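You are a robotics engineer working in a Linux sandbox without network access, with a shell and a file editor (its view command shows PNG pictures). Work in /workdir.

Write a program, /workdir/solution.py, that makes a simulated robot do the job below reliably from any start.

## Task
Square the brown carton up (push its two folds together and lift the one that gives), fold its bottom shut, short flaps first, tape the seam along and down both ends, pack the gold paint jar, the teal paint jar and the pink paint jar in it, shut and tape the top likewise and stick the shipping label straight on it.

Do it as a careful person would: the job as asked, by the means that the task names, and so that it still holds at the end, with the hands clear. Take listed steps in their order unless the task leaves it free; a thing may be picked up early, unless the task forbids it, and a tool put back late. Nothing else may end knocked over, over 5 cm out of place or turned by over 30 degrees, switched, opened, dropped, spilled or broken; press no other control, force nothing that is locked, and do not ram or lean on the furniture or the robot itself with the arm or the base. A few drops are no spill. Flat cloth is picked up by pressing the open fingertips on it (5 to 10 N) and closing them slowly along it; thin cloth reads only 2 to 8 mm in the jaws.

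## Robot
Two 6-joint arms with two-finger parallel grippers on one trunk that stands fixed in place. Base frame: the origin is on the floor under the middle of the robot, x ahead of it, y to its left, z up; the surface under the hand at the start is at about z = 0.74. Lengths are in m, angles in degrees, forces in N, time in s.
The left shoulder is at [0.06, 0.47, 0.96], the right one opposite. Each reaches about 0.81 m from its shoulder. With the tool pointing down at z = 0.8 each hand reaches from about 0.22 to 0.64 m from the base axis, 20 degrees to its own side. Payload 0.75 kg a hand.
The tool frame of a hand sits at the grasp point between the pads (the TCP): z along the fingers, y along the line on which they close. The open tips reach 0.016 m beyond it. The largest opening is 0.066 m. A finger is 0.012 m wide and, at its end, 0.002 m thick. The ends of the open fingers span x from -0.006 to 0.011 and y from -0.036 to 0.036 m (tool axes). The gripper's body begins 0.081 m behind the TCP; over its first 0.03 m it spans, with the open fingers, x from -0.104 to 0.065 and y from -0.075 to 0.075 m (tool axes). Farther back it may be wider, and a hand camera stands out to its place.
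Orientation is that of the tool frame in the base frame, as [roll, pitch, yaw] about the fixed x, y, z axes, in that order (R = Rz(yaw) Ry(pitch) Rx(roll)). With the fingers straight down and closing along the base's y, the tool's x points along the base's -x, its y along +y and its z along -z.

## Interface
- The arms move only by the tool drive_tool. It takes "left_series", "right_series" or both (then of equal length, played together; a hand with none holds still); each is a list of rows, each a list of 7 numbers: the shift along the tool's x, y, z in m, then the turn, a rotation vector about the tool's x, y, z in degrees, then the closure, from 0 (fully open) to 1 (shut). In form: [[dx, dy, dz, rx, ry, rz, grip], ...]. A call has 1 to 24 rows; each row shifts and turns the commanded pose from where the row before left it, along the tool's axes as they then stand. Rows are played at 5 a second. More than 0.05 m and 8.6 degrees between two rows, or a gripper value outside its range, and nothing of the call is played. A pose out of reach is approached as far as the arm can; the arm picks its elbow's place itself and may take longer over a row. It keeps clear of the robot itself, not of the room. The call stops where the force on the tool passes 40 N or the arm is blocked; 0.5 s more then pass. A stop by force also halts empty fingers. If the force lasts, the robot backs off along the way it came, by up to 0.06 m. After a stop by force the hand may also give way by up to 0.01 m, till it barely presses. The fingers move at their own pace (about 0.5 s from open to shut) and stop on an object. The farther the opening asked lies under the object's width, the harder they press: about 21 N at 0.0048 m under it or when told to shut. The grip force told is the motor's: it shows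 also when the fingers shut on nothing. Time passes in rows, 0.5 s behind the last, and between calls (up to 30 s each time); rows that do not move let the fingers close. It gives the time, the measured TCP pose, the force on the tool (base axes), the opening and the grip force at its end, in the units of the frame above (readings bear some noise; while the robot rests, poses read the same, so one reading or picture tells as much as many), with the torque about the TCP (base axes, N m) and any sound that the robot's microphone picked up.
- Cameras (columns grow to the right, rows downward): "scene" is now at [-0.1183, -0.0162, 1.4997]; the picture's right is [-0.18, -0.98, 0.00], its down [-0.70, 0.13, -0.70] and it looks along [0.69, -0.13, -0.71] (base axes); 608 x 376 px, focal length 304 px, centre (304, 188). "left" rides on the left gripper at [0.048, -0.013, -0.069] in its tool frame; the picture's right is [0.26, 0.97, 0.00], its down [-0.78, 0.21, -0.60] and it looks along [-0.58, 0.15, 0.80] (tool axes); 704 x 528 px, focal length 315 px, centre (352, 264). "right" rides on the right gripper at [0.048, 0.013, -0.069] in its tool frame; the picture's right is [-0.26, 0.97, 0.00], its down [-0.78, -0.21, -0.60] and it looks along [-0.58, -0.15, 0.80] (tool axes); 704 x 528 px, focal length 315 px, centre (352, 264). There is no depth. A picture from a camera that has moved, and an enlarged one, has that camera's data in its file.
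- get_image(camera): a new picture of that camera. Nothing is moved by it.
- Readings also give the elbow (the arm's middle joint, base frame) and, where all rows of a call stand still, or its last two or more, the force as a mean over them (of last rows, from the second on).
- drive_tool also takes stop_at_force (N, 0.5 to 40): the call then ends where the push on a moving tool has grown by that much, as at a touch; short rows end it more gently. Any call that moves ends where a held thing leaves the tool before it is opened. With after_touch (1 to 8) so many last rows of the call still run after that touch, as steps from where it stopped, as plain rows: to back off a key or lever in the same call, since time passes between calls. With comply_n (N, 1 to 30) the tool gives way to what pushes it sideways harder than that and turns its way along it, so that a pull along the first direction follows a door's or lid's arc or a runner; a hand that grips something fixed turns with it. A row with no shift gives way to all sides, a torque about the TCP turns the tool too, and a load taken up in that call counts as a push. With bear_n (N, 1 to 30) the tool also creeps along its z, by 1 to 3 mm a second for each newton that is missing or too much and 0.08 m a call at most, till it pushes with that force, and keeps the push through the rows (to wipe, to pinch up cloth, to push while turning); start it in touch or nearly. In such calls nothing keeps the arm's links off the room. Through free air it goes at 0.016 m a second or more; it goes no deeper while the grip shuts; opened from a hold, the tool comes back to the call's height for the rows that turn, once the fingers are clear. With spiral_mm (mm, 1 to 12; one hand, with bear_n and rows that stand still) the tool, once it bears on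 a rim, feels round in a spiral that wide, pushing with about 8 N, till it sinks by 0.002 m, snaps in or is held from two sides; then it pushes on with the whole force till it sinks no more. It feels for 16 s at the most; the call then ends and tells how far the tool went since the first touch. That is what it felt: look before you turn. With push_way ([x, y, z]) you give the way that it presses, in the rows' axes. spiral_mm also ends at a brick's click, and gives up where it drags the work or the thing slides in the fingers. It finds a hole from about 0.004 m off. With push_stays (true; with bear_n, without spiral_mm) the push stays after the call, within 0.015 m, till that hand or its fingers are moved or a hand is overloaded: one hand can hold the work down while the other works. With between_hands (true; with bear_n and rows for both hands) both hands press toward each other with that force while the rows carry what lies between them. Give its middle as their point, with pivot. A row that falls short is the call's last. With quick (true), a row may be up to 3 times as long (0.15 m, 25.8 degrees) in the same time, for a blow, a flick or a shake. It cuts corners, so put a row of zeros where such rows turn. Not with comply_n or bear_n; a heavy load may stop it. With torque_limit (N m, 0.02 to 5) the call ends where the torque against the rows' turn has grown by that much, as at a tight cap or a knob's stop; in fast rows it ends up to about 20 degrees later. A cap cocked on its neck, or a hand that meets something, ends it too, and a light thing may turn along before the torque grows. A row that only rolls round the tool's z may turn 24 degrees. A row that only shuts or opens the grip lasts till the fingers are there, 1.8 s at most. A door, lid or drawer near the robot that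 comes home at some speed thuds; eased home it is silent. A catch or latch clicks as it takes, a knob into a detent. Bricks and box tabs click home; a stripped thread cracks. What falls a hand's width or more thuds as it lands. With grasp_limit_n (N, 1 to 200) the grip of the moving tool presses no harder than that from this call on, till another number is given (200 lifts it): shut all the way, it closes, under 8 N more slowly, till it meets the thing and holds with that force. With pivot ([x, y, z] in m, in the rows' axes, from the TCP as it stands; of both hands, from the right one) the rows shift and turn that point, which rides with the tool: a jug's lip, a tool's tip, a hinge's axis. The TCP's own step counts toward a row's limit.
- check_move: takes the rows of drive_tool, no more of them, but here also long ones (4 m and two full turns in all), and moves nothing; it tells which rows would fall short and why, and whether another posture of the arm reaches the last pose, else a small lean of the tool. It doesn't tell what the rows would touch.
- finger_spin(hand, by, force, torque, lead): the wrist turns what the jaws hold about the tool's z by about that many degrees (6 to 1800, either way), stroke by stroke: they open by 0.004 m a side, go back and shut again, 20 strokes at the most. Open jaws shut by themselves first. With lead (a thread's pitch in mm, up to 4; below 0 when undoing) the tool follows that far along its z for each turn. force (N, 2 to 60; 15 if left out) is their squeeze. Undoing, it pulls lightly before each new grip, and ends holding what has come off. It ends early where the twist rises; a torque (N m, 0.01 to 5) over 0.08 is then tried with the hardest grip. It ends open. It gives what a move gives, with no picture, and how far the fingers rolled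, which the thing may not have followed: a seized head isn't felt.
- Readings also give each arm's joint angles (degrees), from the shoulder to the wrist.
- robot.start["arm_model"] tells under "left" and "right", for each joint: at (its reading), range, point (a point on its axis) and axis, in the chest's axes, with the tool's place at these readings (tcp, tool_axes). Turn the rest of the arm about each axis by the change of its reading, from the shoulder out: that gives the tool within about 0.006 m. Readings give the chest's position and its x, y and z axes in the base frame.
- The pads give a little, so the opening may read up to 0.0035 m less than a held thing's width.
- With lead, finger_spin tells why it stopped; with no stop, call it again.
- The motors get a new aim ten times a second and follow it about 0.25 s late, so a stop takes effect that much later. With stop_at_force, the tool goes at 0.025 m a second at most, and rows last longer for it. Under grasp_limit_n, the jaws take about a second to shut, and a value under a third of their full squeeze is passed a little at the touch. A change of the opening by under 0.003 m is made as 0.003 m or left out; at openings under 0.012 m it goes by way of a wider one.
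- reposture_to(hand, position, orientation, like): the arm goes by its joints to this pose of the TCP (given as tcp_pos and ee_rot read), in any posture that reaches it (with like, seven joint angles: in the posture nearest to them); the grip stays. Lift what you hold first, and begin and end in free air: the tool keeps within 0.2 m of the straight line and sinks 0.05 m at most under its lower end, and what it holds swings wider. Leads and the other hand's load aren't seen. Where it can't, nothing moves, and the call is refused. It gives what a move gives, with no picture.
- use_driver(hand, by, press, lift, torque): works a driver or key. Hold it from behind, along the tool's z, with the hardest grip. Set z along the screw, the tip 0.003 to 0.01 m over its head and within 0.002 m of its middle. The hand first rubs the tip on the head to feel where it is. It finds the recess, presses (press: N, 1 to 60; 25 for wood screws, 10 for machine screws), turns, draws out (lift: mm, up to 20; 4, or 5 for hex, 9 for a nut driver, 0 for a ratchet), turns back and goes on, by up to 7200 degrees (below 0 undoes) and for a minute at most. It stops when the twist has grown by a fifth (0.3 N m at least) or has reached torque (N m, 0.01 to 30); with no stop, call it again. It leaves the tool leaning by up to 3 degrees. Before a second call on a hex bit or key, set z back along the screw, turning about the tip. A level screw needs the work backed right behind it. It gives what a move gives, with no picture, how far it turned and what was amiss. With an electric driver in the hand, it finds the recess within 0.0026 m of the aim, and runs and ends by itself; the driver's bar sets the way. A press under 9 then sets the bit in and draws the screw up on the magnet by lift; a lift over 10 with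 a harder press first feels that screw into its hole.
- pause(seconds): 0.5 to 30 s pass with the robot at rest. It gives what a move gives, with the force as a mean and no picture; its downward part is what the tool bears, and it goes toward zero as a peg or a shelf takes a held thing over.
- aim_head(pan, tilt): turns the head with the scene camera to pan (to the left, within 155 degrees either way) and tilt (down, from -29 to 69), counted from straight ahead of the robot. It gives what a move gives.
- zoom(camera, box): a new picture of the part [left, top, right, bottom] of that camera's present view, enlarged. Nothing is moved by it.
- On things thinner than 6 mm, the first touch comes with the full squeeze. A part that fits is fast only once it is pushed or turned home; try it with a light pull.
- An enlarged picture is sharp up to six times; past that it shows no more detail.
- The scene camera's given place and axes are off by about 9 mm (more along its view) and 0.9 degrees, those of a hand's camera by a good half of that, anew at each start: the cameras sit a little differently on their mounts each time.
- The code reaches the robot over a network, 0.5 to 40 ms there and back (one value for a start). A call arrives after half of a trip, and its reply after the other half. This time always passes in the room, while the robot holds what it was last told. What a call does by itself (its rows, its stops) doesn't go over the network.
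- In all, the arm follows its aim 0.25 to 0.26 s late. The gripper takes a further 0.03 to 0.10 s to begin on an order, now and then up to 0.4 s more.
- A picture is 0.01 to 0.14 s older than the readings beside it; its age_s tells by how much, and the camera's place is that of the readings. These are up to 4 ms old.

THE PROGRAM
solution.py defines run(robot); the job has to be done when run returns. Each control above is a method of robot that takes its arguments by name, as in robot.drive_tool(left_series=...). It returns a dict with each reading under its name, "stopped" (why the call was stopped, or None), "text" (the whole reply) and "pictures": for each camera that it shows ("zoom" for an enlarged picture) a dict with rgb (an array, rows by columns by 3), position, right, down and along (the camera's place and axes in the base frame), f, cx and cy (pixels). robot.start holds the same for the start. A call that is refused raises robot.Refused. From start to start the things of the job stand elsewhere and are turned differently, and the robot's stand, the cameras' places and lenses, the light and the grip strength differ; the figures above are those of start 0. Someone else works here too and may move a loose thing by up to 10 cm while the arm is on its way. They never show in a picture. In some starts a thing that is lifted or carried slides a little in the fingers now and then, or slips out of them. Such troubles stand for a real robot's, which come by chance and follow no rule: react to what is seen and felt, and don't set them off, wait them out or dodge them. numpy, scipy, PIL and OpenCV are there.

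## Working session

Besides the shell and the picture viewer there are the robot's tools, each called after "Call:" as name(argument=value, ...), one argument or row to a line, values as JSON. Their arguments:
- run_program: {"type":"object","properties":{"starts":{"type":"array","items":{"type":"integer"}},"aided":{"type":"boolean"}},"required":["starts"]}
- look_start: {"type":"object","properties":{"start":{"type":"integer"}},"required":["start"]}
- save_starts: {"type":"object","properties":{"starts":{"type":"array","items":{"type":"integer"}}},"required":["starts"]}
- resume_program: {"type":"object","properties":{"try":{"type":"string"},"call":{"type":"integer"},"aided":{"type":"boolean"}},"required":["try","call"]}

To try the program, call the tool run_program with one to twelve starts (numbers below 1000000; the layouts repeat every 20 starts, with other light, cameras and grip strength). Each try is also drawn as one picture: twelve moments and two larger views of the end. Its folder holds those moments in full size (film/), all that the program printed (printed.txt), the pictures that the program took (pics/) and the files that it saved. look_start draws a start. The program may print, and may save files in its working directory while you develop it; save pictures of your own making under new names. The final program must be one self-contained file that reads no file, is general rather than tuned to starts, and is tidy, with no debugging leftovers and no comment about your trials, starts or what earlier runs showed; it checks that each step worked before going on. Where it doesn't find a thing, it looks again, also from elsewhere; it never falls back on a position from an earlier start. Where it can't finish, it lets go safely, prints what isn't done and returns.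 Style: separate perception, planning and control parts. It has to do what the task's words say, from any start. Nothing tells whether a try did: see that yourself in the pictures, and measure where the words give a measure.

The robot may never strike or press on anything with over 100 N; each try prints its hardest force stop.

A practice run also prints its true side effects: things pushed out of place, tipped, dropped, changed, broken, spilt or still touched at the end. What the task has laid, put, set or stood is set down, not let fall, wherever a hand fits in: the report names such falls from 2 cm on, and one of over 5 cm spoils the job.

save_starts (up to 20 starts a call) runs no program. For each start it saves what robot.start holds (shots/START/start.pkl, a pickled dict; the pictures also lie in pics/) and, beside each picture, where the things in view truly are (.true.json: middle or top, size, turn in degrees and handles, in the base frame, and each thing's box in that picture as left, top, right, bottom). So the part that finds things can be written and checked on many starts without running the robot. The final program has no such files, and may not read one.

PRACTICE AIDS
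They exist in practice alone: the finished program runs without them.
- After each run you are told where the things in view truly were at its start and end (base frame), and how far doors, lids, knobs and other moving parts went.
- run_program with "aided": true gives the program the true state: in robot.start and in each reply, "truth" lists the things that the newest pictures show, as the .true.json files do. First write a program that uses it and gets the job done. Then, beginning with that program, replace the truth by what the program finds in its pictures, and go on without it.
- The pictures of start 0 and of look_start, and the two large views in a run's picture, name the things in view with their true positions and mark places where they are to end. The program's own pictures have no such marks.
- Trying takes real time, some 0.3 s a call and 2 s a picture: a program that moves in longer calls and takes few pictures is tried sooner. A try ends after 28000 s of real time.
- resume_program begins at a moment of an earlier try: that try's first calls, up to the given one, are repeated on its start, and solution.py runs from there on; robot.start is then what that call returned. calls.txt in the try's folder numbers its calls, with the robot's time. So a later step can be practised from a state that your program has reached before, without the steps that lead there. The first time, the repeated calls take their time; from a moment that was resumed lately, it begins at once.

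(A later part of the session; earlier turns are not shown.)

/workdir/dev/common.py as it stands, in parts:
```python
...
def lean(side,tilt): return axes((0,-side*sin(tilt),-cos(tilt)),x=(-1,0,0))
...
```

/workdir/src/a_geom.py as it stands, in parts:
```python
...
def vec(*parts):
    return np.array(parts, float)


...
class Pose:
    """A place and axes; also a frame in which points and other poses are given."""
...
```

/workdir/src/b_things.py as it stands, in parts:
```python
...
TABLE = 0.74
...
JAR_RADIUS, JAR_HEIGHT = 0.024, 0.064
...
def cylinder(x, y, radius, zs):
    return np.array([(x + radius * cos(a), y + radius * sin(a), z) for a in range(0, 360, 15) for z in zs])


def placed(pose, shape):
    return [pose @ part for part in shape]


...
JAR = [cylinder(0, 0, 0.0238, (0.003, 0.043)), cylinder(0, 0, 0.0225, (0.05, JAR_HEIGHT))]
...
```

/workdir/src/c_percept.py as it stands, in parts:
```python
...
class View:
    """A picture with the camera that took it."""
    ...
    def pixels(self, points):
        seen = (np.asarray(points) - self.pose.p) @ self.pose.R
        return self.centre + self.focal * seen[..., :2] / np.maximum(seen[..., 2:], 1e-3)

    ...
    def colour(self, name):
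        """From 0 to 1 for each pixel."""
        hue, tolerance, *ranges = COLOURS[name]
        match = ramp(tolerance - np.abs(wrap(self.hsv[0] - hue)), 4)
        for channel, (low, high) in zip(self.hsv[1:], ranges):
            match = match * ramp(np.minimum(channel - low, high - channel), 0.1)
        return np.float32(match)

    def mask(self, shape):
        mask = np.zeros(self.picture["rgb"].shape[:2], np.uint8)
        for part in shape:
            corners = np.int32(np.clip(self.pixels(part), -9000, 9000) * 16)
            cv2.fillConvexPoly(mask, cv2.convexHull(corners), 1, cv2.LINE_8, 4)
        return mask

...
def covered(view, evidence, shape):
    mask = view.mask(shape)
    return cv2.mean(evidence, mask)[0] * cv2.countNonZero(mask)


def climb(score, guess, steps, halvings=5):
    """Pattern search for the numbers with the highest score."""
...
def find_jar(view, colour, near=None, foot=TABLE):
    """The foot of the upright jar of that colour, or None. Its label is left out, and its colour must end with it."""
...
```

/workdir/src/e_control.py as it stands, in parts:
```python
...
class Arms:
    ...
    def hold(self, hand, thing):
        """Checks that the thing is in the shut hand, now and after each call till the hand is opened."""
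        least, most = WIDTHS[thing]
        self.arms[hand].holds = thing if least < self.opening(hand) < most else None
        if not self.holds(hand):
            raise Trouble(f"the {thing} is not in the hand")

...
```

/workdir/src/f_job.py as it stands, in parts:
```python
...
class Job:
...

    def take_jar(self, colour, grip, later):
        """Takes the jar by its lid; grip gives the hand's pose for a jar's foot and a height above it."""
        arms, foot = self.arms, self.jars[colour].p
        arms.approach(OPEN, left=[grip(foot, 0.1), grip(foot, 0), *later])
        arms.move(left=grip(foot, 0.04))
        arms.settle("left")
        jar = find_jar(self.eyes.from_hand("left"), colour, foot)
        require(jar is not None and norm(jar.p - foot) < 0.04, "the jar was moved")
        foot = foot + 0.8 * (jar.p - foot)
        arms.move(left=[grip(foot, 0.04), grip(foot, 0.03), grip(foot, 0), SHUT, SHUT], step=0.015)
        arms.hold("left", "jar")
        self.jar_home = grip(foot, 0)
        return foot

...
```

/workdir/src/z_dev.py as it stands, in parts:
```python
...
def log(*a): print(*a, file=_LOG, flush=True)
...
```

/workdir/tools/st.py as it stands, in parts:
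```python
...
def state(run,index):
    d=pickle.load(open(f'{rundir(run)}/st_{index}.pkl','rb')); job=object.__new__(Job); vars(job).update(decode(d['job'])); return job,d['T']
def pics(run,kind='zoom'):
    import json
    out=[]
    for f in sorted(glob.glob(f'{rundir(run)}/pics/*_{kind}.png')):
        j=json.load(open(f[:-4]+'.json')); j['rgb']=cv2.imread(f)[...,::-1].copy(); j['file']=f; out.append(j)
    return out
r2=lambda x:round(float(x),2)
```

```bash
cd /workdir && cat > tools/nearwall.py <<'E'
import re,sys,glob
for d in sorted(sum((glob.glob(f'runs/{r}_start*') for r in sys.argv[1:]),[])):
    L=open(d+'/log.txt').read().split('\n'); seqs=[]; cur=None; step=None
    for l in L:
        m=re.match(r'=== (\d+)',l)
        if m: step=m[1]
        m=re.search(r'roller\[(-?\d+) (-?\d+) (-?\d+)\] lean(-?\d+)',l)
        if m and l.startswith('#'):
            u,v,z,le=map(int,m.groups())
            if u<-110 and le>45 and z<25 and cur is None: cur=[]; seqs.append((step,cur))
            if cur is not None:
                if le<35 and len(cur)>2: cur=None
                else: cur.append(f'{u},{v},{z}/{le}')
        elif 'heard' in l and cur is not None and cur:
            cur[-1]+=' '+''.join(w[0].upper() for w in re.findall(r'snap|rip',l))
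    for st,c in seqs: print(d[5:].replace('_start','.'),st,' | '.join(c))
E
python3 tools/nearwall.py 108 110
```

```text
108.61 8 -144,-2,6/64 | -127,2,-21/67 | -125,2,-27/67 R | -124,7,-42/67 R | -125,6,-56/66 | -124,5,-67/67
108.61 16 -150,-11,6/63 | -128,-4,-14/67 | -125,-5,-21/65 R | -124,-3,-39/65 R | -125,-5,-54/65 SR
108.64 8 -149,-13,-1/61 | -128,-2,-19/66 | -126,2,-29/64 R | -125,4,-46/64 R | -125,3,-60/64 | -124,4,-70/64
108.64 16 -149,-20,5/63 | -128,5,-14/67 | -126,6,-25/64 R | -127,6,-43/63 R | -126,8,-55/63 SR
108.65 8 -146,-11,22/65 | -138,-4,-8/67 | -125,2,-9/68 | -124,2,-9/67 R | -125,4,-27/67 R | -125,3,-38/67 R | -125,4,-51/67
108.65 16 -142,-7,23/65 | -138,-6,-1/68 | -121,-1,6/70 | -106,4,14/73 R | -99,5,15/78 | -95,5,15/81 | -92,7,15/84
108.65 16 -137,-7,22/65 | -132,-2,-2/68 | -125,3,-4/67 R | -124,4,-21/68 R | -125,5,-34/67 | -125,6,-46/67 R
108.66 8 -158,-3,16/63 | -134,-3,-13/66 | -124,-3,-21/65 | -125,1,-28/62 R | -125,1,-44/62 R | -125,2,-58/62 | -124,1,-67/63
108.66 16 -159,-1,21/63 | -135,2,-10/66 | -125,5,-18/65 | -125,1,-24/62 | -126,-3,-26/61 R | -127,-8,-51/60 RSR
108.67 8 -134,-17,0/62 | -128,-2,-17/66 | -124,5,-24/65 R | -125,7,-41/65 R | -125,5,-53/65 | -124,6,-63/65
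108.67 16 -137,-24,7/63 | -129,-3,-11/66 | -124,0,-19/64 R | -125,0,-38/63 R | -124,1,-50/64 SR
108.68 8 -152,0,9/62 | -132,0,-18/65 | -126,3,-26/64 R | -125,4,-43/64 R | -125,2,-56/64 | -125,2,-69/63
108.68 16 -159,-10,16/62 | -132,1,-11/65 | -124,1,-16/65 | -125,2,-25/62 R | -125,4,-43/62 R | -125,3,-57/61 SR
108.70 8 -161,-12,7/63 | -131,-9,-18/67 | -126,-6,-22/66 R | -126,-7,-42/66 R | -126,-6,-55/66 | -126,-8,-69/65
108.70 16 -166,-20,9/63 | -130,0,-19/67 | -126,3,-22/66 R | -126,3,-42/66 R | -126,-2,-57/65 SR
108.71 8 -146,-17,7/60 | -138,-6,-15/64 | -125,-1,-13/65 | -125,2,-15/65 R | -125,5,-33/65 R | -125,5,-45/65 R | -125,5,-57/65
108.71 16 -145,-19,13/61 | -142,0,-10/64 | -125,8,-9/66 | -126,7,-12/65 R | -125,8,-28/65 R | -125,9,-41/65 R | -125,8,-53/65 SR
108.73 8 -137,-7,18/66 | -135,-6,-7/68 | -126,-1,-11/67 R | -124,-2,-27/68 R | -125,-2,-41/67 R | -125,0,-51/68
108.73 16 -142,-11,18/65 | -131,-7,-2/69 | -124,-7,-8/67 R | -126,-6,-28/67 R | -125,-4,-39/67 R | -124,-6,-52/67 SR
108.75 8 -149,-21,-2/61 | -135,3,-27/63 | -125,9,-30/63 R | -124,7,-48/63 R | -125,7,-59/63 | -125,8,-71/63
108.75 16 -149,-23,-1/60 | -136,5,-24/63 | -126,9,-28/63 R | -125,10,-44/63 R | -125,10,-56/63 SR
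108.78 8 -153,-33,-6/60 | -132,-1,-32/63 | -126,4,-39/62 R | -125,6,-56/61 | -125,6,-70/61 | -126,8,-80/60
108.78 16 -142,-35,-3/60 | -136,7,-28/62 | -126,10,-32/61 R | -125,10,-50/61 RSR
108.80 8 -136,-3,8/64 | -128,-1,-10/67 | -126,6,-20/64 R | -125,7,-38/64 R | -125,6,-51/64 | -126,5,-62/63
108.80 16 -134,-12,15/64 | -130,-5,-7/67 | -125,-5,-16/65 R | -126,-4,-34/64 R | -125,-4,-46/64 R | -125,-4,-59/64 SR
110.61 8 -142,-1,5/63 | -128,-1,-21/67 | -125,5,-33/65 R | -125,5,-50/65 R | -125,5,-62/65 | -125,3,-75/65
110.61 16 -150,-8,8/63 | -130,0,-22/67 | -125,-5,-28/65 R | -124,-4,-46/65 RSR
110.66 8 -156,5,17/64 | -134,1,-21/66 | -125,-5,-31/64 | -125,-2,-37/62 SR | -124,-1,-53/62 | -125,-2,-65/62 | -125,0,-77/62
110.66 8 -155,-1,16/63 | -132,-1,-20/66 | -124,-6,-34/64 | -125,-5,-37/61 SR | -125,-9,-57/60 | -128,-11,-73/60 | -128,-11,-84/60
110.66 8 -156,4,19/64 | -134,4,-19/66 | -126,1,-32/64 | -125,1,-37/62 SR | -124,4,-53/62 | -125,4,-65/62 | -125,5,-79/62
110.66 8 -155,4,16/63 | -133,1,-21/66 | -124,5,-30/64 | -125,4,-33/62 SR | -125,7,-51/62 | -125,7,-65/62 | -126,8,-76/62
110.68 8 -154,-2,13/63 | -132,6,-21/66 | -125,2,-31/64 R | -126,1,-50/63 | -125,2,-63/64 | -126,-1,-76/63
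110.68 16 -158,-8,14/62 | -130,-3,-19/66 | -125,-2,-29/63 R | -125,-3,-47/63 R | -125,-3,-60/63 SR
110.73 8 -140,-2,15/65 | -137,-6,-14/68 | -124,-2,-15/68 R | -124,-3,-35/68 | -125,-1,-47/68 R | -126,-1,-59/67
110.73 16 -144,-10,20/65 | -134,-4,-8/69 | -127,-1,-13/67 R | -126,-1,-32/67 R | -126,-3,-44/67 R | -126,0,-55/67 SR
110.82 8 -136,-19,-1/62 | -129,4,-24/66 | -124,0,-41/62 SR | -125,1,-59/61 | -125,1,-70/61 | -126,0,-85/60
110.82 8 -135,-23,4/63 | -128,-2,-24/65 | -126,1,-41/61 SR | -125,2,-56/62 | -127,5,-70/61 | -126,3,-79/62
110.82 8 -139,-17,6/63 | -132,-1,-24/65 | -126,1,-38/61 SR | -126,1,-55/61 | -125,3,-64/61 | -125,3,-76/61
110.82 8 -136,-14,4/63 | -128,-4,-24/65 | -124,2,-38/62 | -123,-1,-38/62 SR | -124,0,-55/62 | -124,1,-66/62 | -125,0,-77/62
110.83 8 -127,-7,-11/70 | -126,-1,-15/70 SR | -125,2,-32/70 R | -125,4,-44/70 R | -125,4,-56/70
110.83 8 -126,-3,-19/69 | -125,3,-19/70 SR | -125,6,-36/70 | -125,9,-48/70 R | -125,6,-61/70
110.83 8 -125,-7,-18/70 SR | -125,7,-21/70 | -125,8,-19/71 | -126,13,-14/72 R | -126,15,-31/73 R | -125,14,-42/73 R | -126,14,-55/73
110.83 8 -128,27,-22/70 | -124,36,-29/69 | -124,33,-30/67 | -125,32,-34/65 | -126,31,-39/63 | -132,27,-50/58
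110.84 8 -140,-14,4/64 | -126,-1,-29/66 | -125,3,-38/65 SR | -125,4,-51/65 | -124,6,-64/65 | -125,3,-77/64
110.84 8 -141,-9,5/63 | -126,1,-26/66 | -124,5,-39/63 SR | -125,5,-57/62 | -126,5,-69/62 | -124,6,-79/63
110.84 8 -140,-11,5/64 | -125,0,-28/66 | -125,1,-40/63 R | -125,4,-56/63 | -125,4,-69/63 | -124,6,-80/63
110.84 16 -142,-16,8/64 | -128,2,-21/67 | -126,3,-32/64 R | -125,4,-49/64 RSR
110.87 8 -131,-19,0/62 | -125,-1,-22/65 | -126,1,-33/62 R | -124,3,-49/63 R | -126,4,-62/62 | -124,4,-73/63
110.87 16 -131,-26,5/63 | -127,-3,-19/65 | -125,1,-27/63 R | -124,1,-46/63 RSR
110.89 8 -137,-10,8/63 | -135,4,-19/66 | -124,5,-22/67 R | -125,5,-38/66 R | -124,6,-50/66 | -125,5,-63/66
110.89 16 -135,-12,18/65 | -130,-1,-12/68 | -125,-1,-18/67 R | -125,1,-35/67 | -126,3,-48/66 RSR
110.92 8 -149,-4,12/63 | -131,-7,-17/67 | -125,-6,-25/65 R | -125,-6,-43/65 R | -124,-5,-54/66 | -124,-6,-67/65
110.92 16 -149,-3,16/64 | -129,-5,-14/68 | -124,-1,-19/66 R | -124,-1,-40/65 R | -125,1,-53/65 SR
110.99 8 -138,2,-10/69 | -124,2,-8/70 R | -124,2,-29/70 | -126,3,-41/69 | -125,3,-53/70 R
110.99 8 -152,2,24/66 | -132,2,-7/70 | -126,1,-17/68 R | -126,2,-34/68 | -125,1,-47/68 R | -125,1,-60/68
110.99 16 -128,3,-9/69 | -126,1,-18/66 R | -126,-2,-41/65 R | -126,-3,-53/65 SR
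```

View /workdir/runs/110_start94/pics/028_left.png

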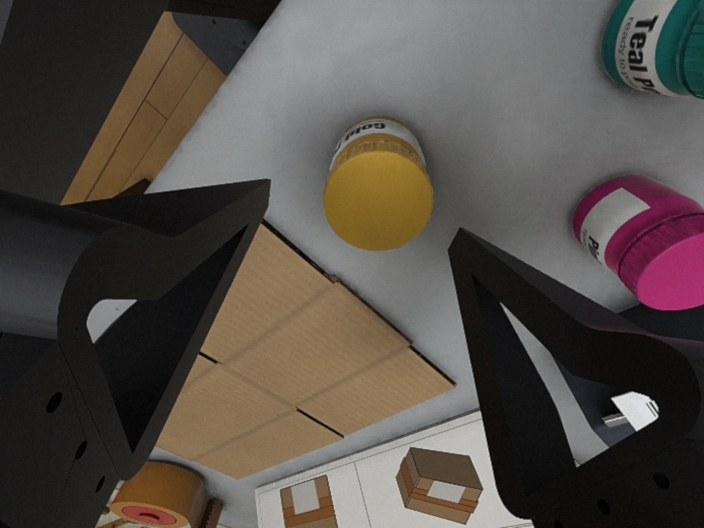

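```bash
cd /workdir && cat tools/st.py; cat > tools/near2.py <<'E'
import re,sys,glob
for d in sorted(sum((glob.glob(f'runs/{r}_start*') for r in sys.argv[1:]),[])):
    L=open(d+'/log.txt').read().split('\n')
    seen=set()
    for i,l in enumerate(L):
        m=re.match(r'=== (\d+)',l)
        if m: step=m[1]
        m=re.search(r'saw grip (\[.*?\]) pitch(\d+) roller \[(-?\d+) (-?\d+) (-?\d+)\] ERR (\[.*?\])',l)
        if m and int(m[3])<-110 and step not in seen:
            seen.add(step)
            def R(k): 
                r=re.search(r'roller\[(-?\d+) (-?\d+) (-?\d+)\] lean(-?\d+)',k); e=re.search(r'\|r p\[.*?\] e(\[.*?\])( r\[.*?\])?',k)
                return r and e and f"{r[1]},{r[3]}/{r[4]} e{e[1]}"
            before=[x for x in map(R,L[i-9:i]) if x][-3:]; after=[x for x in map(R,L[i:i+5]) if x][:2]
            print(d[5:].replace('_start','.'),step,before[0].split(' e')[0],'|',before[-1],'|| p',m[2],'ERR',m[6],'||',' | '.join(after))
E
python3 tools/near2.py 108 110
```

```text
"""load a saved job state offline: job, T = state('087', 6)"""
import glob,pickle,sys,time,os
os.makedirs('/tmp/st',exist_ok=True); _cwd=os.getcwd(); os.chdir('/tmp/st')
for f in ('a_geom','b_things','c_percept','d_plan','e_control','f_job','z_dev'): exec(compile(open(f'/workdir/src/{f}.py').read(),f,'exec'))
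os.chdir(_cwd)
def rundir(run): return f'/workdir/runs/{run}' if os.path.isdir(f'/workdir/runs/{run}') else sorted(glob.glob(f'/workdir/runs/{run}*'))[0]
def state(run,index):
    d=pickle.load(open(f'{rundir(run)}/st_{index}.pkl','rb')); job=object.__new__(Job); vars(job).update(decode(d['job'])); return job,d['T']
def pics(run,kind='zoom'):
    import json
    out=[]
    for f in sorted(glob.glob(f'{rundir(run)}/pics/*_{kind}.png')):
        j=json.load(open(f[:-4]+'.json')); j['rgb']=cv2.imread(f)[...,::-1].copy(); j['file']=f; out.append(j)
    return out
r2=lambda x:round(float(x),2)
108.61 8 -84,13/11 | -144,6/64 e[0 2 -9] || p 50 ERR [-2 0 4] || -127,-21/67 e[0 2 -10] | -125,-27/67 e[-9 3 -13]
108.61 16 -95,13/9 | -150,6/63 e[-1 -1 -7] || p 50 ERR [-1 0 4] || -128,-14/67 e[-1 -3 -7] | -125,-21/65 e[-12 1 -8]
108.64 8 -96,13/7 | -149,-1/61 e[-2 0 -7] || p 50 ERR [-3 -1 6] || -128,-19/66 e[-3 0 -8] | -126,-29/64 e[-11 1 -10]
108.64 16 -100,14/7 | -149,5/63 e[0 0 -7] || p 46 ERR [-3 -6 6] || -128,-14/67 e[1 -2 -6] | -126,-25/64 e[-10 3 -9]
108.65 8 -85,13/9 | -146,22/65 e[-1 -1 -10] || p 37 ERR [2 -2 -8] || -138,-8/67 e[-2 -1 -10] | -125,-9/68 e[-9 0 -10]
108.65 16 -80,13/11 | -142,23/65 e[0 -1 -9] || p 40 ERR [2 4 -14] || -138,-1/68 e[0 -1 -9] | -121,6/70 e[-5 1 -5]
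108.66 8 -87,13/11 | -158,16/63 e[-3 1 -9] || p 51 ERR [1 2 -2] || -134,-13/66 e[-3 0 -8] | -124,-21/65 e[-9 2 -10]
108.66 16 -97,14/10 | -159,21/63 e[-2 -3 -6] || p 49 ERR [1 -6 -2] || -135,-10/66 e[-1 -3 -6] | -125,-18/65 e[-8 -1 -9]
108.67 8 -91,13/7 | -134,0/62 e[0 -1 -9] || p 41 ERR [-1 -4 4] || -128,-17/66 e[-1 -1 -9] | -124,-24/65 e[-9 0 -12]
108.67 16 -95,13/7 | -137,7/63 e[0 -1 -7] || p 41 ERR [-1 -3 2] || -129,-11/66 e[0 -2 -6] | -124,-19/64 e[-10 1 -7]
108.68 8 -89,13/9 | -152,9/62 e[-2 0 -9] || p 53 ERR [0 -4 2] || -132,-18/65 e[0 0 -10] | -126,-26/64 e[-9 2 -10]
108.68 16 -95,13/9 | -159,16/62 e[-2 -2 -4] || p 46 ERR [0 -7 3] || -132,-11/65 e[0 -3 -4] | -124,-16/65 e[-8 -1 -4]
108.70 8 -98,13/10 | -161,7/63 e[-2 -1 -10] || p 42 ERR [-6 0 3] || -131,-18/67 e[-2 -2 -9] | -126,-22/66 e[-12 2 -9]
108.70 16 -104,13/10 | -166,9/63 e[0 -1 -9] || p 41 ERR [-7 -6 6] || -130,-19/67 e[1 -3 -9] | -126,-22/66 e[-9 2 -7]
108.71 8 -96,13/7 | -146,7/60 e[-3 -2 -8] || p 46 ERR [4 -5 -1] || -138,-15/64 e[-3 -3 -12] | -125,-13/65 e[-9 -1 -10]
108.71 16 -97,13/6 | -145,13/61 e[-2 -1 -6] || p 46 ERR [6 -10 -2] || -142,-10/64 e[-1 -3 -8] | -125,-9/66 e[-5 0 -10]
108.73 8 -79,13/12 | -137,18/66 e[0 1 -9] || p 50 ERR [2 1 -10] || -135,-7/68 e[0 0 -10] | -126,-11/67 e[-8 2 -10]
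108.73 16 -87,13/10 | -142,18/65 e[-1 -3 -7] || p 51 ERR [1 3 -7] || -131,-2/69 e[-1 -4 -7] | -124,-8/67 e[-11 0 -8]
108.75 8 -101,14/6 | -149,-2/61 e[-2 0 -8] || p 38 ERR [6 -4 10] || -135,-27/63 e[-1 0 -11] | -125,-30/63 e[-9 3 -11]
108.75 16 -106,14/4 | -149,-1/60 e[-1 -1 -8] || p 37 ERR [6 -8 12] || -136,-24/63 e[0 -2 -7] | -126,-28/63 e[-9 1 -9]
108.78 8 -120,6/3 | -153,-6/60 e[-2 1 -6] || p 43 ERR [-2 -17 21] || -132,-32/63 e[-1 -2 -7] | -126,-39/62 e[-11 1 -9]
108.78 16 -104,14/4 | -142,-3/60 e[2 -2 -7] || p 35 ERR [2 -17 18] || -136,-28/62 e[1 -2 -7] | -126,-32/61 e[-7 0 -7]
108.80 8 -82,13/9 | -136,8/64 e[-3 -1 -8] || p 41 ERR [0 0 -5] || -128,-10/67 e[-3 -3 -8] | -126,-20/64 e[-15 2 -9]
108.80 16 -83,14/9 | -134,15/64 e[-2 -3 -8] || p 40 ERR [-2 0 -5] || -130,-7/67 e[-2 -3 -8] | -125,-16/65 e[-11 1 -8]
110.61 8 -86,13/10 | -142,5/63 e[-1 0 -9] || p 52 ERR [0 3 1] || -128,-21/67 e[-2 -1 -8] | -125,-33/65 e[-12 4 -10]
110.61 16 -94,13/9 | -150,8/63 e[-1 -1 -6] || p 49 ERR [-1 -2 4] || -130,-22/67 e[0 -3 -7] | -125,-28/65 e[-11 2 -9]
110.66 8 -88,14/11 | -156,17/64 e[-2 0 -8] || p 51 ERR [2 0 -1] || -134,-21/66 e[-1 1 -10] | -125,-31/64 e[-8 2 -13]
110.68 8 -93,13/9 | -154,13/63 e[-2 0 -7] || p 48 ERR [1 -9 1] || -132,-21/66 e[0 -1 -9] | -125,-31/64 e[-8 2 -11]
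110.68 16 -97,13/9 | -158,14/62 e[-2 -2 -6] || p 49 ERR [0 0 1] || -130,-19/66 e[0 -3 -8] | -125,-29/63 e[-8 0 -7]
110.73 8 -79,13/12 | -140,15/65 e[-1 -1 -9] || p 51 ERR [3 0 -8] || -137,-14/68 e[-1 0 -9] | -124,-15/68 e[-9 1 -10]
110.73 16 -88,13/11 | -144,20/65 e[0 -2 -7] || p 48 ERR [0 -3 -9] || -134,-8/69 e[0 -3 -7] | -127,-13/67 e[-9 1 -6]
110.82 8 -92,14/7 | -136,-1/62 e[-2 1 -8] || p 52 ERR [-5 -4 3] || -129,-24/66 e[-3 1 -8] | -124,-41/62 e[-9 1 -10]
110.83 8 -66,14/17 | -157,37/68 e[0 -1 -8] || p 54 ERR [-3 2 -12] || -127,-11/70 e[-1 -2 -9] | -126,-15/70 e[-8 0 -12]
110.84 8 -90,13/9 | -140,4/64 e[-1 0 -9] || p 50 ERR [-8 -2 5] || -126,-29/66 e[-2 -1 -10] | -125,-38/65 e[-9 2 -14]
110.84 16 -95,13/8 | -142,8/64 e[-2 -1 -7] || p 47 ERR [-5 -8 6] || -128,-21/67 e[-2 -1 -7] | -126,-32/64 e[-11 2 -8]
110.87 8 -90,14/7 | -131,0/62 e[0 -1 -7] || p 38 ERR [-1 0 4] || -125,-22/65 e[0 -2 -7] | -126,-33/62 e[-11 2 -8]
110.87 16 -91,13/7 | -131,5/63 e[-2 -3 -6] || p 37 ERR [-2 -1 3] || -127,-19/65 e[-2 -4 -6] | -125,-27/63 e[-13 1 -6]
110.89 8 -85,13/8 | -137,8/63 e[-3 -1 -8] || p 36 ERR [1 -2 -2] || -135,-19/66 e[-3 0 -8] | -124,-22/67 e[-11 3 -12]
110.89 16 -81,14/9 | -135,18/65 e[1 -1 -7] || p 37 ERR [-2 1 -4] || -130,-12/68 e[1 -1 -8] | -125,-18/67 e[-9 2 -10]
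110.92 8 -87,13/10 | -149,12/63 e[-2 -1 -8] || p 52 ERR [-2 0 -3] || -131,-17/67 e[-1 -2 -8] | -125,-25/65 e[-10 0 -9]
110.92 16 -90,13/10 | -149,16/64 e[1 0 -8] || p 51 ERR [-3 2 -3] || -129,-14/68 e[0 -2 -9] | -124,-19/66 e[-9 1 -8]
110.99 8 -86,13/13 | -154,25/67 e[-3 2 -9] || p 50 ERR [0 -6 -15] || -138,-10/69 e[-3 0 -10] | -124,-8/70 e[-10 2 -9]
110.99 16 -85,13/13 | -157,28/66 e[0 -2 -6] || p 49 ERR [-5 -5 -8] || -128,-9/69 e[2 -3 -7] | -126,-18/66 e[-8 1 -5]
```

```bash
cd /workdir && cat > tools/top2.py <<'E'
import re,sys,glob
for d in sorted(sum((glob.glob(f'runs/{r}_start*') for r in sys.argv[1:]),[])):
    L=open(d+'/log.txt').read().split('\n'); seen=set()
    for i,l in enumerate(L):
        m=re.match(r'=== (\d+)',l)
        if m: step=m[1]
        m=re.search(r'saw grip (\[.*?\]) pitch(\d+) roller \[(-?\d+) (-?\d+) (-?\d+)\] ERR (\[.*?\])',l)
        if m and 50<int(m[3])<135 and int(m[5])>15 and 'tape_far' not in l and step not in seen:
            out=[]
            for k in L[i+1:i+60]:
                r=re.search(r'roll:.*roller\[(-?\d+) (-?\d+) (-?\d+)\] lean(-?\d+)',k)
                if r:
                    if int(r[4])>28 or int(r[4])<-12: break
                    out.append(f"{r[1]},{r[3]}/{r[4]}")
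                elif 'heard' in k and out: out[-1]+=''.join(w[0].upper() for w in re.findall(r'snap|rip',k))
            if len(out)>5: seen.add(step); print(d[5:].replace('_start','.'),step,'ERR',m[6],' '.join(out))
E
python3 tools/top2.py 108 110 | cut -c1-190
```

```text
108.61 8 ERR [-7 2 -3] 99,23/10 100,13/11R 99,13/11 52,13/11RR 16,13/11R -18,13/11R -54,13/11R -84,13/11R
108.61 16 ERR [-4 2 -4] 91,26/9 91,13/10R 92,13/9 44,13/10R 6,13/9R -31,13/9R -66,13/9R -95,13/9R
108.64 8 ERR [2 6 -10] 86,31/8 85,14/8 85,13/8R 85,13/8 38,13/8RR 3,13/8R -35,13/7R -67,13/7R -96,13/7R
108.64 16 ERR [2 5 -9] 83,32/7 80,15/7 81,13/7R 81,13/7 33,14/7RR 0,14/7R -37,14/7R -69,14/8R -100,14/7R
108.65 8 ERR [-6 2 -15] 91,35/9 89,15/9 91,13/10R 89,13/9 45,13/9R 13,13/9R -18,13/10R -55,13/9RR -85,13/9R
108.65 16 ERR [-1 2 -9] 87,33/9 81,14/8 82,14/8R 81,12/8 42,13/9R 9,13/9R -20,13/10R -53,13/10R -80,13/11R
108.66 8 ERR [-9 4 -5] 97,27/10 94,14/10 95,13/11R 94,13/11 51,13/12RR 15,13/11R -21,13/11R -56,13/11R -87,13/11R
108.66 16 ERR [-8 3 -5] 91,29/10 89,14/10 88,13/9R 90,13/10 45,13/11R 8,13/10R -29,13/10R -67,14/9R -97,14/10R
108.67 8 ERR [-2 1 -6] 88,28/7 87,13/7R 86,14/6 42,14/7R 4,14/6R -27,13/7R -64,14/6R -91,13/7R
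108.67 16 ERR [1 1 -7] 85,30/7 84,16/7 84,13/7R 83,13/6 38,13/6RR 3,13/6R -30,13/7R -64,13/7R -95,13/7R
108.68 8 ERR [-12 3 -4] 95,23/9 95,13/9R 94,13/9 52,13/11RR 14,13/10R -23,13/9R -59,13/9R -89,13/9R
108.68 16 ERR [-7 2 -6] 91,30/10 88,13/10R 89,13/9 39,14/9R 4,14/9 5,13/10R -32,14/9R -69,14/9 -71,13/8R -95,13/9R
108.70 8 ERR [-5 4 -6] 84,28/9 85,13/10 84,13/10R 85,13/10 38,13/11RR 4,13/11R -33,13/10R -68,13/10R -98,13/10R
108.70 16 ERR [-5 14 -7] 84,32/10 84,15/10 84,13/10R 83,13/10 34,13/10RR -2,13/10R -37,13/10R -75,13/9R -104,13/10R
108.71 8 ERR [0 3 -7] 85,27/7 85,13/7R 85,13/7 37,13/7RR 1,13/6R -33,13/6R -66,13/7R -96,13/7R
108.71 16 ERR [0 1 -4] 83,29/6 83,13/6R 82,13/6 36,13/6RR 2,13/6R -34,13/6R -67,13/6R -97,13/6R
108.73 8 ERR [-14 -1 -3] 103,24/12 104,13/12R 101,13/12 55,13/11RR 22,13/12R -13,13/12R -48,13/12R -79,13/12R
108.73 16 ERR [-12 -2 -4] 97,28/11 96,13/11R 95,13/10 49,13/11RR 14,13/11R -20,13/11R -57,13/11R -87,13/10R
108.75 8 ERR [7 9 -9] 82,31/5 80,14/5 80,14/5R 79,14/5 32,14/5RR 0,14/5R -36,13/6R -72,14/5R -101,14/6R
108.75 16 ERR [6 7 -8] 79,29/5 79,14/5 80,13/5R 79,13/5 31,14/5RR -3,14/5R -39,13/5R -76,14/4R -106,14/4R
108.78 8 ERR [8 4 -13] 79,31/4 76,15/4 75,14/5 72,14/5R 72,14/5 29,13/6R -7,13/5R -44,13/5R -81,14/4R -120,6/3R
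108.78 16 ERR [4 4 -10] 79,33/4 78,16/4 77,14/4R 78,14/4 30,14/4RR -5,14/4R -41,14/4R -76,14/4R -104,14/4R
108.80 8 ERR [-2 2 -5] 89,25/7 90,14/8R 91,14/8 45,14/8R 12,13/8R -21,13/9R -54,13/9R -82,13/9R
108.80 16 ERR [-5 1 -2] 90,27/8 91,13/8R 91,14/8 44,14/8R 14,14/9R -21,13/8R -51,14/9R -83,14/9R
110.61 8 ERR [-8 2 -1] 96,21/9 97,13/10R 97,13/10 51,13/11RR 15,13/10R -22,13/10R -55,13/10R -86,13/10R
110.61 16 ERR [-5 3 -3] 94,27/10 91,13/9R 92,13/10 45,13/10R 7,13/9R -29,13/9R -64,13/9R -94,13/9R
110.66 8 ERR [-10 0 -5] 97,26/10 97,13/11R 96,13/11 51,13/11RR 16,13/12R -22,14/11R -56,13/11R -88,14/11R
110.68 8 ERR [-6 2 -5] 93,26/9 92,13/10R 92,13/10 48,13/11RR 11,13/10R -26,13/10R -63,13/9R -93,13/9R
110.68 16 ERR [-7 4 -5] 91,29/10 91,13/9R 91,13/9 42,13/10R 6,14/9R -29,14/9R -68,14/8 -69,13/8R -97,13/9R
110.73 8 ERR [-14 0 -3] 100,25/11 100,13/11R 99,13/11 55,13/12RR 20,13/12R -16,13/11R -50,13/11R -79,13/12R
110.73 16 ERR [-13 1 -5] 94,28/11 93,13/11R 93,13/11 47,13/11R 11,13/11R -24,13/11R -58,13/11R -88,13/11R
110.82 8 ERR [3 6 -11] 84,33/6 85,15/6 84,14/6R 84,14/6 40,14/7R 4,14/6R -27,14/7R -64,14/7R -92,14/7R
110.83 8 ERR [-23 -1 -12] 117,35/16 112,13/15 112,13/16 112,12/16R 115,12/17 72,13/18RR 35,13/17R 0,13/17RR -41,13/16 -41,13/16R -66,14/17R
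110.84 8 ERR [-3 5 -6] 88,25/8 90,14/9R 88,13/8 43,14/9R 7,13/9R -28,14/9R -63,14/8R -90,13/9R
110.84 16 ERR [-5 2 -5] 90,30/9 88,14/8R 90,13/9 40,14/8RR 7,13/8R -30,14/8R -65,13/8R -95,13/8R
110.87 8 ERR [0 4 -5] 93,28/7 90,14/7R 90,14/7 41,14/6R 7,14/6R -28,14/6R -62,14/6R -90,14/7R
110.87 16 ERR [-1 4 -4] 91,32/7 90,13/7 89,13/6R 88,13/6 42,13/6R 9,13/7R -26,13/7R -59,13/7R -91,13/7R
110.89 8 ERR [-4 3 -4] 87,27/7 87,13/6R 88,13/7 46,13/8R 10,13/7R -21,13/8R -55,13/8R -85,13/8R
110.89 16 ERR [-4 3 -5] 84,31/7 85,17/7R 84,15/7 42,14/8R 13,14/9R -17,14/9R -51,14/9R -81,14/9R
110.92 8 ERR [-7 4 -4] 92,25/9 91,14/9R 92,14/10 46,13/10RR 13,13/10R -22,14/10R -57,14/10R -87,13/10R
110.92 16 ERR [-8 1 -4] 93,30/10 91,13/10R 91,13/10 43,13/10R 9,14/10R -24,13/10R -59,13/10R -90,13/10R
110.99 8 ERR [-19 -4 -11] 100,33/13 100,14/13 98,13/13SR 96,13/13 52,14/14RR 21,14/14R -17,14/13R -53,14/13R -86,13/13R
110.99 16 ERR [-18 -1 -12] 99,35/13 96,15/13 96,13/13R 96,13/13 49,14/13RR 16,14/13 13,13/13R -19,13/13R -57,13/13R -85,13/13R
```

```bash
cd /workdir && cat > /tmp/j.py <<'E'
exec(open('tools/st.py').read())
job,T=state('110_start94',1)
print(job.eyes.hand_greys)
p=pics('110_start94','left')[1]
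v=View(p,grey=job.eyes.hand_greys['left'])
for y,x in ((200,378),(220,378),(175,378),(100,450)): print([r2(c[y,x]) for c in v.hsv], r2(v.colour('gold')[y,x]))
foot=vec(.282,.066,TABLE)
print(v.pixels(foot+(0,0,.064)))
import types
print(find_jar(v,'gold',foot))
match, evidence = v.colour('gold'), v.evidence('gold')
top, around = [cylinder(0, 0, 0.023, (0.044, JAR_HEIGHT))], [cylinder(0, 0, 0.035, (-0.004, 0.072))]
def q(x):
    jar = Pose((*x, TABLE)); inside, ring = v.mask(placed(jar, top)), v.mask(placed(jar, around)) & ~v.mask(placed(jar, JAR))
    return cv2.mean(evidence, inside)[0], cv2.mean(match, ring)[0]
x,s=climb(lambda x:q(x)[0]-1.5*q(x)[1],foot[:2],(.008,.008),4); print(x,s,q(x))
E
python3 /tmp/j.py
```

```text
{'left': array([130.4907, 132.6415, 132.7933], dtype=float32), 'right': array([123.5362, 121.3993, 118.3382], dtype=float32)}
[41.26, 0.72, 1.03] 1.0
[40.12, 0.73, 0.95] 1.0
[41.15, 0.71, 1.14] 1.0
[56.08, 0.01, 0.87] 0.0
[350.5795 196.7566]
None
[0.296 0.07 ] 0.44798960093313495 (0.44874049702078617, 0.0005005973917674781)
```

```bash
cd /workdir && cat > tools/far2.py <<'E'
import re,sys,glob
for d in sorted(sum((glob.glob(f'runs/{r}_start*') for r in sys.argv[1:]),[])):
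    L=open(d+'/log.txt').read().split('\n'); seen=set(); n=0
    for i,l in enumerate(L):
        m=re.match(r'=== (\d+)',l)
        if m: step=m[1]; n=0
        m=re.search(r'saw grip (\[.*?\]) pitch(\d+) roller \[(-?\d+) (-?\d+) (-?\d+)\] ERR (\[.*?\])',l)
        if m:
            n+=1
            if n!=2: continue
            out=[]
            for j,k in enumerate(L[i+1:i+80]):
                if 'saw grip' in k: break
                r=re.search(r'roll:.*roller\[(-?\d+) (-?\d+) (-?\d+)\] lean(-?\d+)',k)
                if r: out.append([f"{r[1]},{r[3]}/{r[4]}",''])
                elif 'heard' in k and out: out[-1][1]+=''.join(w[0].upper() for w in re.findall(r'snap|rip',k))
            first=next((a for a,o in enumerate(out) if o[1]),None)
            if first is None: continue
            top=[r[1] for k in L[i+j:i+j+12] if (r:=re.search(r'roll:.*roller\[(-?\d+)',k))][:1]
            print(d[5:].replace('_start','.'),step,'ERR',m[6],'along',118-5*(first-1),'top',*top,'|',' '.join(a+b for a,b in out[first:-1]))
E
python3 tools/far2.py 108 110 | cut -c1-190
```

```text
108.61 8 ERR [-8 1 3] along 98 top 99 | 128,-37/-20R 127,-56/-19R 127,-37/-19R 127,-5/-19R 145,8/-21
108.61 16 ERR [-4 1 2] along 103 top 91 | 127,-33/-21R 127,-49/-19R 126,-34/-19SRSR 127,-2/-19R 138,12/-22
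108.64 8 ERR [-3 3 -4] along 108 top 86 | 128,-29/-22R 127,-49/-21R 126,-32/-21R 126,1/-21R 140,13/-23
108.64 16 ERR [-2 5 -3] along 113 top 83 | 128,-27/-23R 127,-43/-21R 127,-31/-21R 122,6/-21R 132,16/-24
108.65 8 ERR [2 0 -9] along 113 top 91 | 126,-25/-23R 127,-42/-21R 125,-27/-21R 117,9/-23RR 129,17/-24
108.65 16 ERR [1 -2 -9] along 113 top 87 | 126,-21/-23R 128,-38/-20 126,-24/-20 108,13/-24R 127,21/-24
108.66 8 ERR [-5 2 0] along 98 top 97 | 128,-38/-18R 127,-56/-17 127,-40/-16 129,-9/-16 138,10/-22 146,-31/-23 126,-64/-15 127,-44/-15 127,-14/-15R 137,9/-23
108.66 16 ERR [-6 1 4] along 98 top 91 | 128,-40/-17R 128,-55/-15SR 126,-41/-15 127,-9/-15 135,8/-22 144,-28/-22 126,-59/-14SRSR 125,-43/-15RSR 128,-11/-14R 132,8/-22
108.67 8 ERR [1 0 -6] along 108 top 88 | 126,-26/-24R 126,-42/-22R 127,-31/-21R 119,7/-23R 134,16/-25
108.67 16 ERR [2 1 -8] along 113 top 85 | 126,-23/-24R 127,-39/-22R 126,-25/-22 121,8/-23R 129,21/-25
108.68 8 ERR [-5 3 2] along 103 top 95 | 129,-36/-20R 128,-58/-19 127,-36/-19 127,-5/-19R 143,5/-20
108.68 16 ERR [-4 1 3] along 108 top 91 | 126,-31/-21R 125,-49/-20RSR 127,-34/-19 126,0/-19 142,8/-21 152,-30/-20 127,-53/-17SRSR 127,-37/-17 128,-5/-17 137,10/-22 146,-24/-22 127,-56/-16SRS
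108.70 8 ERR [-4 0 -2] along 108 top 84 | 127,-31/-20R 128,-50/-18R 128,-36/-18R 127,-2/-18R 133,9/-22
108.70 16 ERR [-4 -1 -2] along 113 top 84 | 127,-26/-21R 125,-43/-20R 127,-30/-19R 120,7/-20R 128,15/-22
108.71 8 ERR [1 1 -7] along 113 top 85 | 127,-26/-23R 128,-42/-22R 128,-29/-21R 118,8/-23R 132,16/-24
108.71 16 ERR [2 1 -7] along 118 top 83 | 127,-25/-24R 128,-40/-23R 127,-26/-23 116,10/-24R 128,17/-24
108.73 8 ERR [-8 -5 2] along 103 top 103 | 127,-34/-21R 127,-52/-20 128,-35/-19 125,2/-20 143,8/-21 154,-37/-21 128,-53/-18R 127,-39/-18R 126,-4/-18R 145,7/-20
108.73 16 ERR [-8 -3 3] along 103 top 97 | 126,-31/-20R 126,-49/-19RSR 127,-34/-18SR 127,0/-18R 139,9/-21
108.75 8 ERR [8 7 -11] along 113 top 82 | 128,-25/-25R 128,-43/-23R 128,-28/-23R 114,13/-26R 130,20/-26
108.75 16 ERR [5 10 -12] along 113 top 79 | 126,-19/-25R 126,-34/-24 128,-24/-23 107,17/-27R 130,25/-26
108.78 8 ERR [8 1 -11] along 118 top 79 | 127,-29/-25R 128,-47/-24R 127,-32/-23R 120,6/-24R 125,15/-25
108.78 16 ERR [7 2 -11] along 118 top 79 | 128,-22/-25R 128,-38/-24 128,-26/-23R 113,14/-26R 124,23/-27
108.80 8 ERR [1 -1 -3] along 108 top 89 | 127,-32/-23R 127,-46/-21R 128,-34/-20R 126,-3/-21R 138,10/-23
108.80 16 ERR [1 -2 -4] along 113 top 90 | 128,-25/-22R 127,-39/-21R 127,-27/-21 122,7/-21R 134,17/-23
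110.61 8 ERR [-4 3 1] along 98 top 96 | 126,-36/-20R 127,-55/-19R 126,-38/-19 127,-3/-18RR 142,9/-21
110.61 16 ERR [-6 -1 2] along 103 top 94 | 128,-32/-20R 127,-48/-20R 127,-35/-19R 128,-3/-19R 136,13/-23
110.66 8 ERR [-4 1 2] along 98 top 97 | 127,-40/-18R 129,-59/-16 128,-44/-16 126,-8/-17 138,8/-22 148,-32/-22 127,-63/-15 128,-49/-15 127,-15/-15R 137,4/-22
110.68 8 ERR [-2 2 -1] along 108 top 93 | 127,-32/-22R 128,-51/-20R 128,-31/-19 128,-1/-19 141,8/-21 148,-30/-22 126,-51/-19R 127,-33/-18 128,-4/-18R 137,10/-22
110.68 16 ERR [-3 1 1] along 108 top 91 | 125,-30/-21R 128,-49/-19RSR 126,-32/-19 124,2/-20 140,9/-21 149,-27/-21 128,-52/-18SRSR 127,-36/-17SR 127,-4/-17 140,9/-21 149,-28/-21 127,-56/-16RS
110.73 8 ERR [-6 -4 3] along 103 top 100 | 127,-35/-20R 126,-51/-19R 126,-33/-18 127,-4/-18R 141,7/-20
110.73 16 ERR [-7 -1 2] along 103 top 94 | 128,-34/-19R 127,-51/-17RSR 128,-36/-17SR 127,-4/-17R 137,10/-21
110.82 8 ERR [3 -3 -6] along 103 top 84 | 127,-36/-20R 128,-56/-19 127,-38/-19R 127,-4/-19R 132,14/-25
110.83 8 ERR [-17 -3 11] along 88 top 117 | 127,-43/-16R 127,-61/-14 126,-45/-15 127,-11/-14R 155,-1/-16
110.84 8 ERR [-2 2 -3] along 108 top 88 | 126,-28/-23R 126,-46/-21R 126,-32/-21R 124,3/-21RR 136,14/-23
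110.84 16 ERR [-3 2 -4] along 108 top 90 | 126,-26/-22R 127,-41/-20R 128,-31/-20R 120,7/-21R 133,17/-24
110.87 8 ERR [1 3 -8] along 108 top 93 | 128,-25/-23R 127,-42/-22R 126,-27/-22R 119,8/-23R 135,18/-24
110.87 16 ERR [-1 4 -4] along 108 top 91 | 126,-26/-23R 127,-42/-21R 127,-29/-21R 121,6/-22R 135,18/-24
110.89 8 ERR [1 3 -7] along 118 top 87 | 125,-21/-25R 125,-36/-24 127,-25/-23 118,11/-25R 129,20/-25
110.89 16 ERR [0 3 -9] along 118 top 84 | 127,-20/-24R 126,-34/-23 127,-23/-22 117,13/-24R 127,21/-24
110.92 8 ERR [-4 3 -1] along 103 top 92 | 126,-34/-20R 126,-53/-19R 127,-34/-19R 127,-3/-19R 137,11/-22
110.92 16 ERR [-4 4 -4] along 108 top 93 | 126,-26/-21R 127,-44/-19R 126,-28/-20R 119,7/-21RR 134,15/-23
110.99 8 ERR [-15 -6 6] along 93 top 100 | 127,-38/-16R 127,-56/-14 127,-43/-14 127,-9/-14 144,4/-20 155,-34/-19 127,-62/-13 126,-46/-13 127,-14/-13R 145,3/-19
110.99 16 ERR [-16 -5 8] along 98 top 99 | 128,-36/-16R 127,-55/-15SR 126,-40/-15 128,-9/-14 144,5/-18 153,-35/-19 128,-59/-13SRSR 128,-42/-13R 126,-12/-13 144,2/-18 155,-39/-18 127,-63/-12S
```

```bash
cd /workdir && cat > /tmp/j.py <<'E'
exec(open('tools/st.py').read())
import re
for d in sorted(glob.glob('runs/110_start*')+glob.glob('runs/108_start*')):
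    run=d[5:]; job,T=state(run,1); P=pics(run,'left')[1:]; L=open(d+'/log.txt').read().split('\n'); k=0; out=[]
    for i,l in enumerate(L):
        m=re.match(r'>> saw (gold|teal|pink) \[(-?\d+) (-?\d+)\]',l)
        if m: colour,foot=m[1],vec(int(m[2])/1e3,int(m[3])/1e3,TABLE)
        if 'get_image left' in l:
            p=P[k]; k+=1
            if 'take_jar' not in l: continue
            v=View(p,grey=job.eyes.hand_greys['left']); match, evidence = v.colour(colour), v.evidence(colour)
            top, around = [cylinder(0, 0, 0.023, (0.044, JAR_HEIGHT))], [cylinder(0, 0, 0.035, (-0.004, 0.072))]
            def q(x):
                jar = Pose(x); inside, ring = v.mask(placed(jar, top)), v.mask(placed(jar, around)) & ~v.mask(placed(jar, JAR))
                return cv2.mean(evidence, inside)[0]-1.5*cv2.mean(match, ring)[0]
            x,s=climb(lambda x:q((*x,TABLE)),foot[:2],(.008,.008),4)
            ev=np.maximum(evidence, 0*evidence-1)
            lid=[cylinder(0,0,.023,(.046,JAR_HEIGHT))]
            y,s3=climb(lambda x:covered(v,ev,placed(Pose(x),lid))-0,vec(*x,TABLE),(.004,.004,.006),3)
            bad=any('not in the hand' in a for a in L[i:i+8])
            w=re.search(r' w([\d.]+)',L[i+1])
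            out.append(f"{colour[0]}{s:.2f}z{(y[2]-TABLE)*1000:+.0f}w{w and w[1]}{'!' if bad else ''}")
    print(run.replace('_start','.'),' '.join(out))
E
time python3 /tmp/j.py
```

```text
108.61 g0.85z+10w44.0 t0.84z+11w44.8 p0.81z+11w44.2 g0.84z+9w44.8 t0.86z+10w44.8 p0.86z+9w44.8
108.64 g0.84z+1w45.0 t0.83z-3w43.9 p0.89z-2w43.7 g0.83z-1w45.0 t0.82z-2w45.2 p0.86z+0w45.0
108.65 g0.90z+3w44.2 t0.91z+3w0.0! t0.91z+4w44.7 p0.95z+3w44.5 g0.90z+1w43.7 t0.85z+3w44.2 p0.93z+2w45.0
108.66 g0.75z-6w45.1 t0.86z-1w45.1 p0.84z-4w45.1 g0.78z-4w45.1 t0.82z-2w44.9 p0.83z-4w45.1
108.67 g0.67z-10w44.8 t0.74z-9w45.1 p0.79z-5w44.8 g0.77z-5w45.1 t0.79z-5w44.8 p0.75z-7w44.8
108.68 g0.87z-1w45.1 t0.94z+0w45.1 g0.86z+1w45.1 t0.91z+1w44.4 p0.94z+4w45.1
108.70 g0.89z+6w44.9 t0.91z+7w44.9 p0.90z+9w45.1 g0.84z+8w45.1 t0.88z+9w44.7 p-1.00z+4wNone p0.91z+7w44.9
108.71 g0.92z+0w45.0 t0.92z+1w45.0 p0.95z+0w45.0 g0.81z+4w44.8 t0.87z-1w44.8 p0.91z+1w44.8
108.73 g0.90z+2w45.0 t0.95z+3w45.0 p0.95z+1w45.0 g0.83z+8w42.0 t0.89z+6w43.2 p0.93z+5w45.0
108.75 g0.83z-1w44.0 t0.93z+2w43.5 p0.81z-4w44.4 g0.85z-1w43.4 t0.90z+1w44.0 p0.93z-1w43.7
108.78 g0.88z+6w45.0 t0.91z+5w45.0 p0.92z+10w45.0 g0.85z+10w45.0 t0.87z+7w45.0 p0.90z+6w45.0
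108.80 g0.91z+8w44.1 t0.92z+2w44.1 p0.94z+5w44.8 g0.82z-2w44.1 t0.89z+1w44.8 p0.92z+1w45.2
110.61 g0.86z+10w44.8 t0.84z+11w44.8! t0.67z+14w43.4 p0.81z+11w45.0 g0.88z+8w44.8 t0.87z+9w44.8 p0.86z+8w44.8
110.66 g0.76z-8w45.1 t0.86z-1w45.1 p0.85z-5w45.1
110.68 g0.87z-1w45.1 t-0.00z-6wNone t0.95z+1w45.1 g0.87z-1w45.1 t0.91z+1w44.2 p0.94z+4w44.4
110.73 g0.89z+3w45.0 t0.95z+4w45.0 p0.96z+2w45.0 g0.88z+4w45.0 t0.90z+5w45.0 p0.94z+5w44.0
110.82 g0.90z+2w45.1 t0.91z+1w44.9 p0.95z+2w44.4
110.83 g0.83z-4w45.1 t0.87z-4w45.1 p0.90z-1w45.1
110.84 g0.87z+5w45.1 t0.92z+0w45.1 p0.96z+0w43.7 g0.83z+1w44.8 t0.92z+2w45.1 p0.94z+4w45.1
110.87 g0.81z-3w44.8 t0.90z-1w44.8 p0.84z-3w45.2 g0.85z-3w44.8 t0.85z-1w44.8 p0.88z-1w44.8
110.89 g0.89z+6w44.9 t0.90z+7w44.9 p0.91z+7w44.1 g0.84z+7w44.9 t0.91z+7w44.7 p0.92z+7w44.9
110.92 g0.88z+1w44.9 t0.96z+3w44.9 p0.96z+7w44.9 g0.89z+6w44.9! g0.74z-3w44.9 t0.90z+4w44.9 p0.93z+3w44.9
110.94 g0.45z-22wNone g0.43z-23wNone g0.39z-23wNone g0.41z-22wNone
110.99 g0.90z+4w45.2 t0.90z-1w45.0 p0.96z+2w45.1 g0.90z+2w45.0 t0.91z+1w45.0 p0.93z+3w45.0
real	0m14.855s
user	0m14.485s
sys	0m0.270s
```

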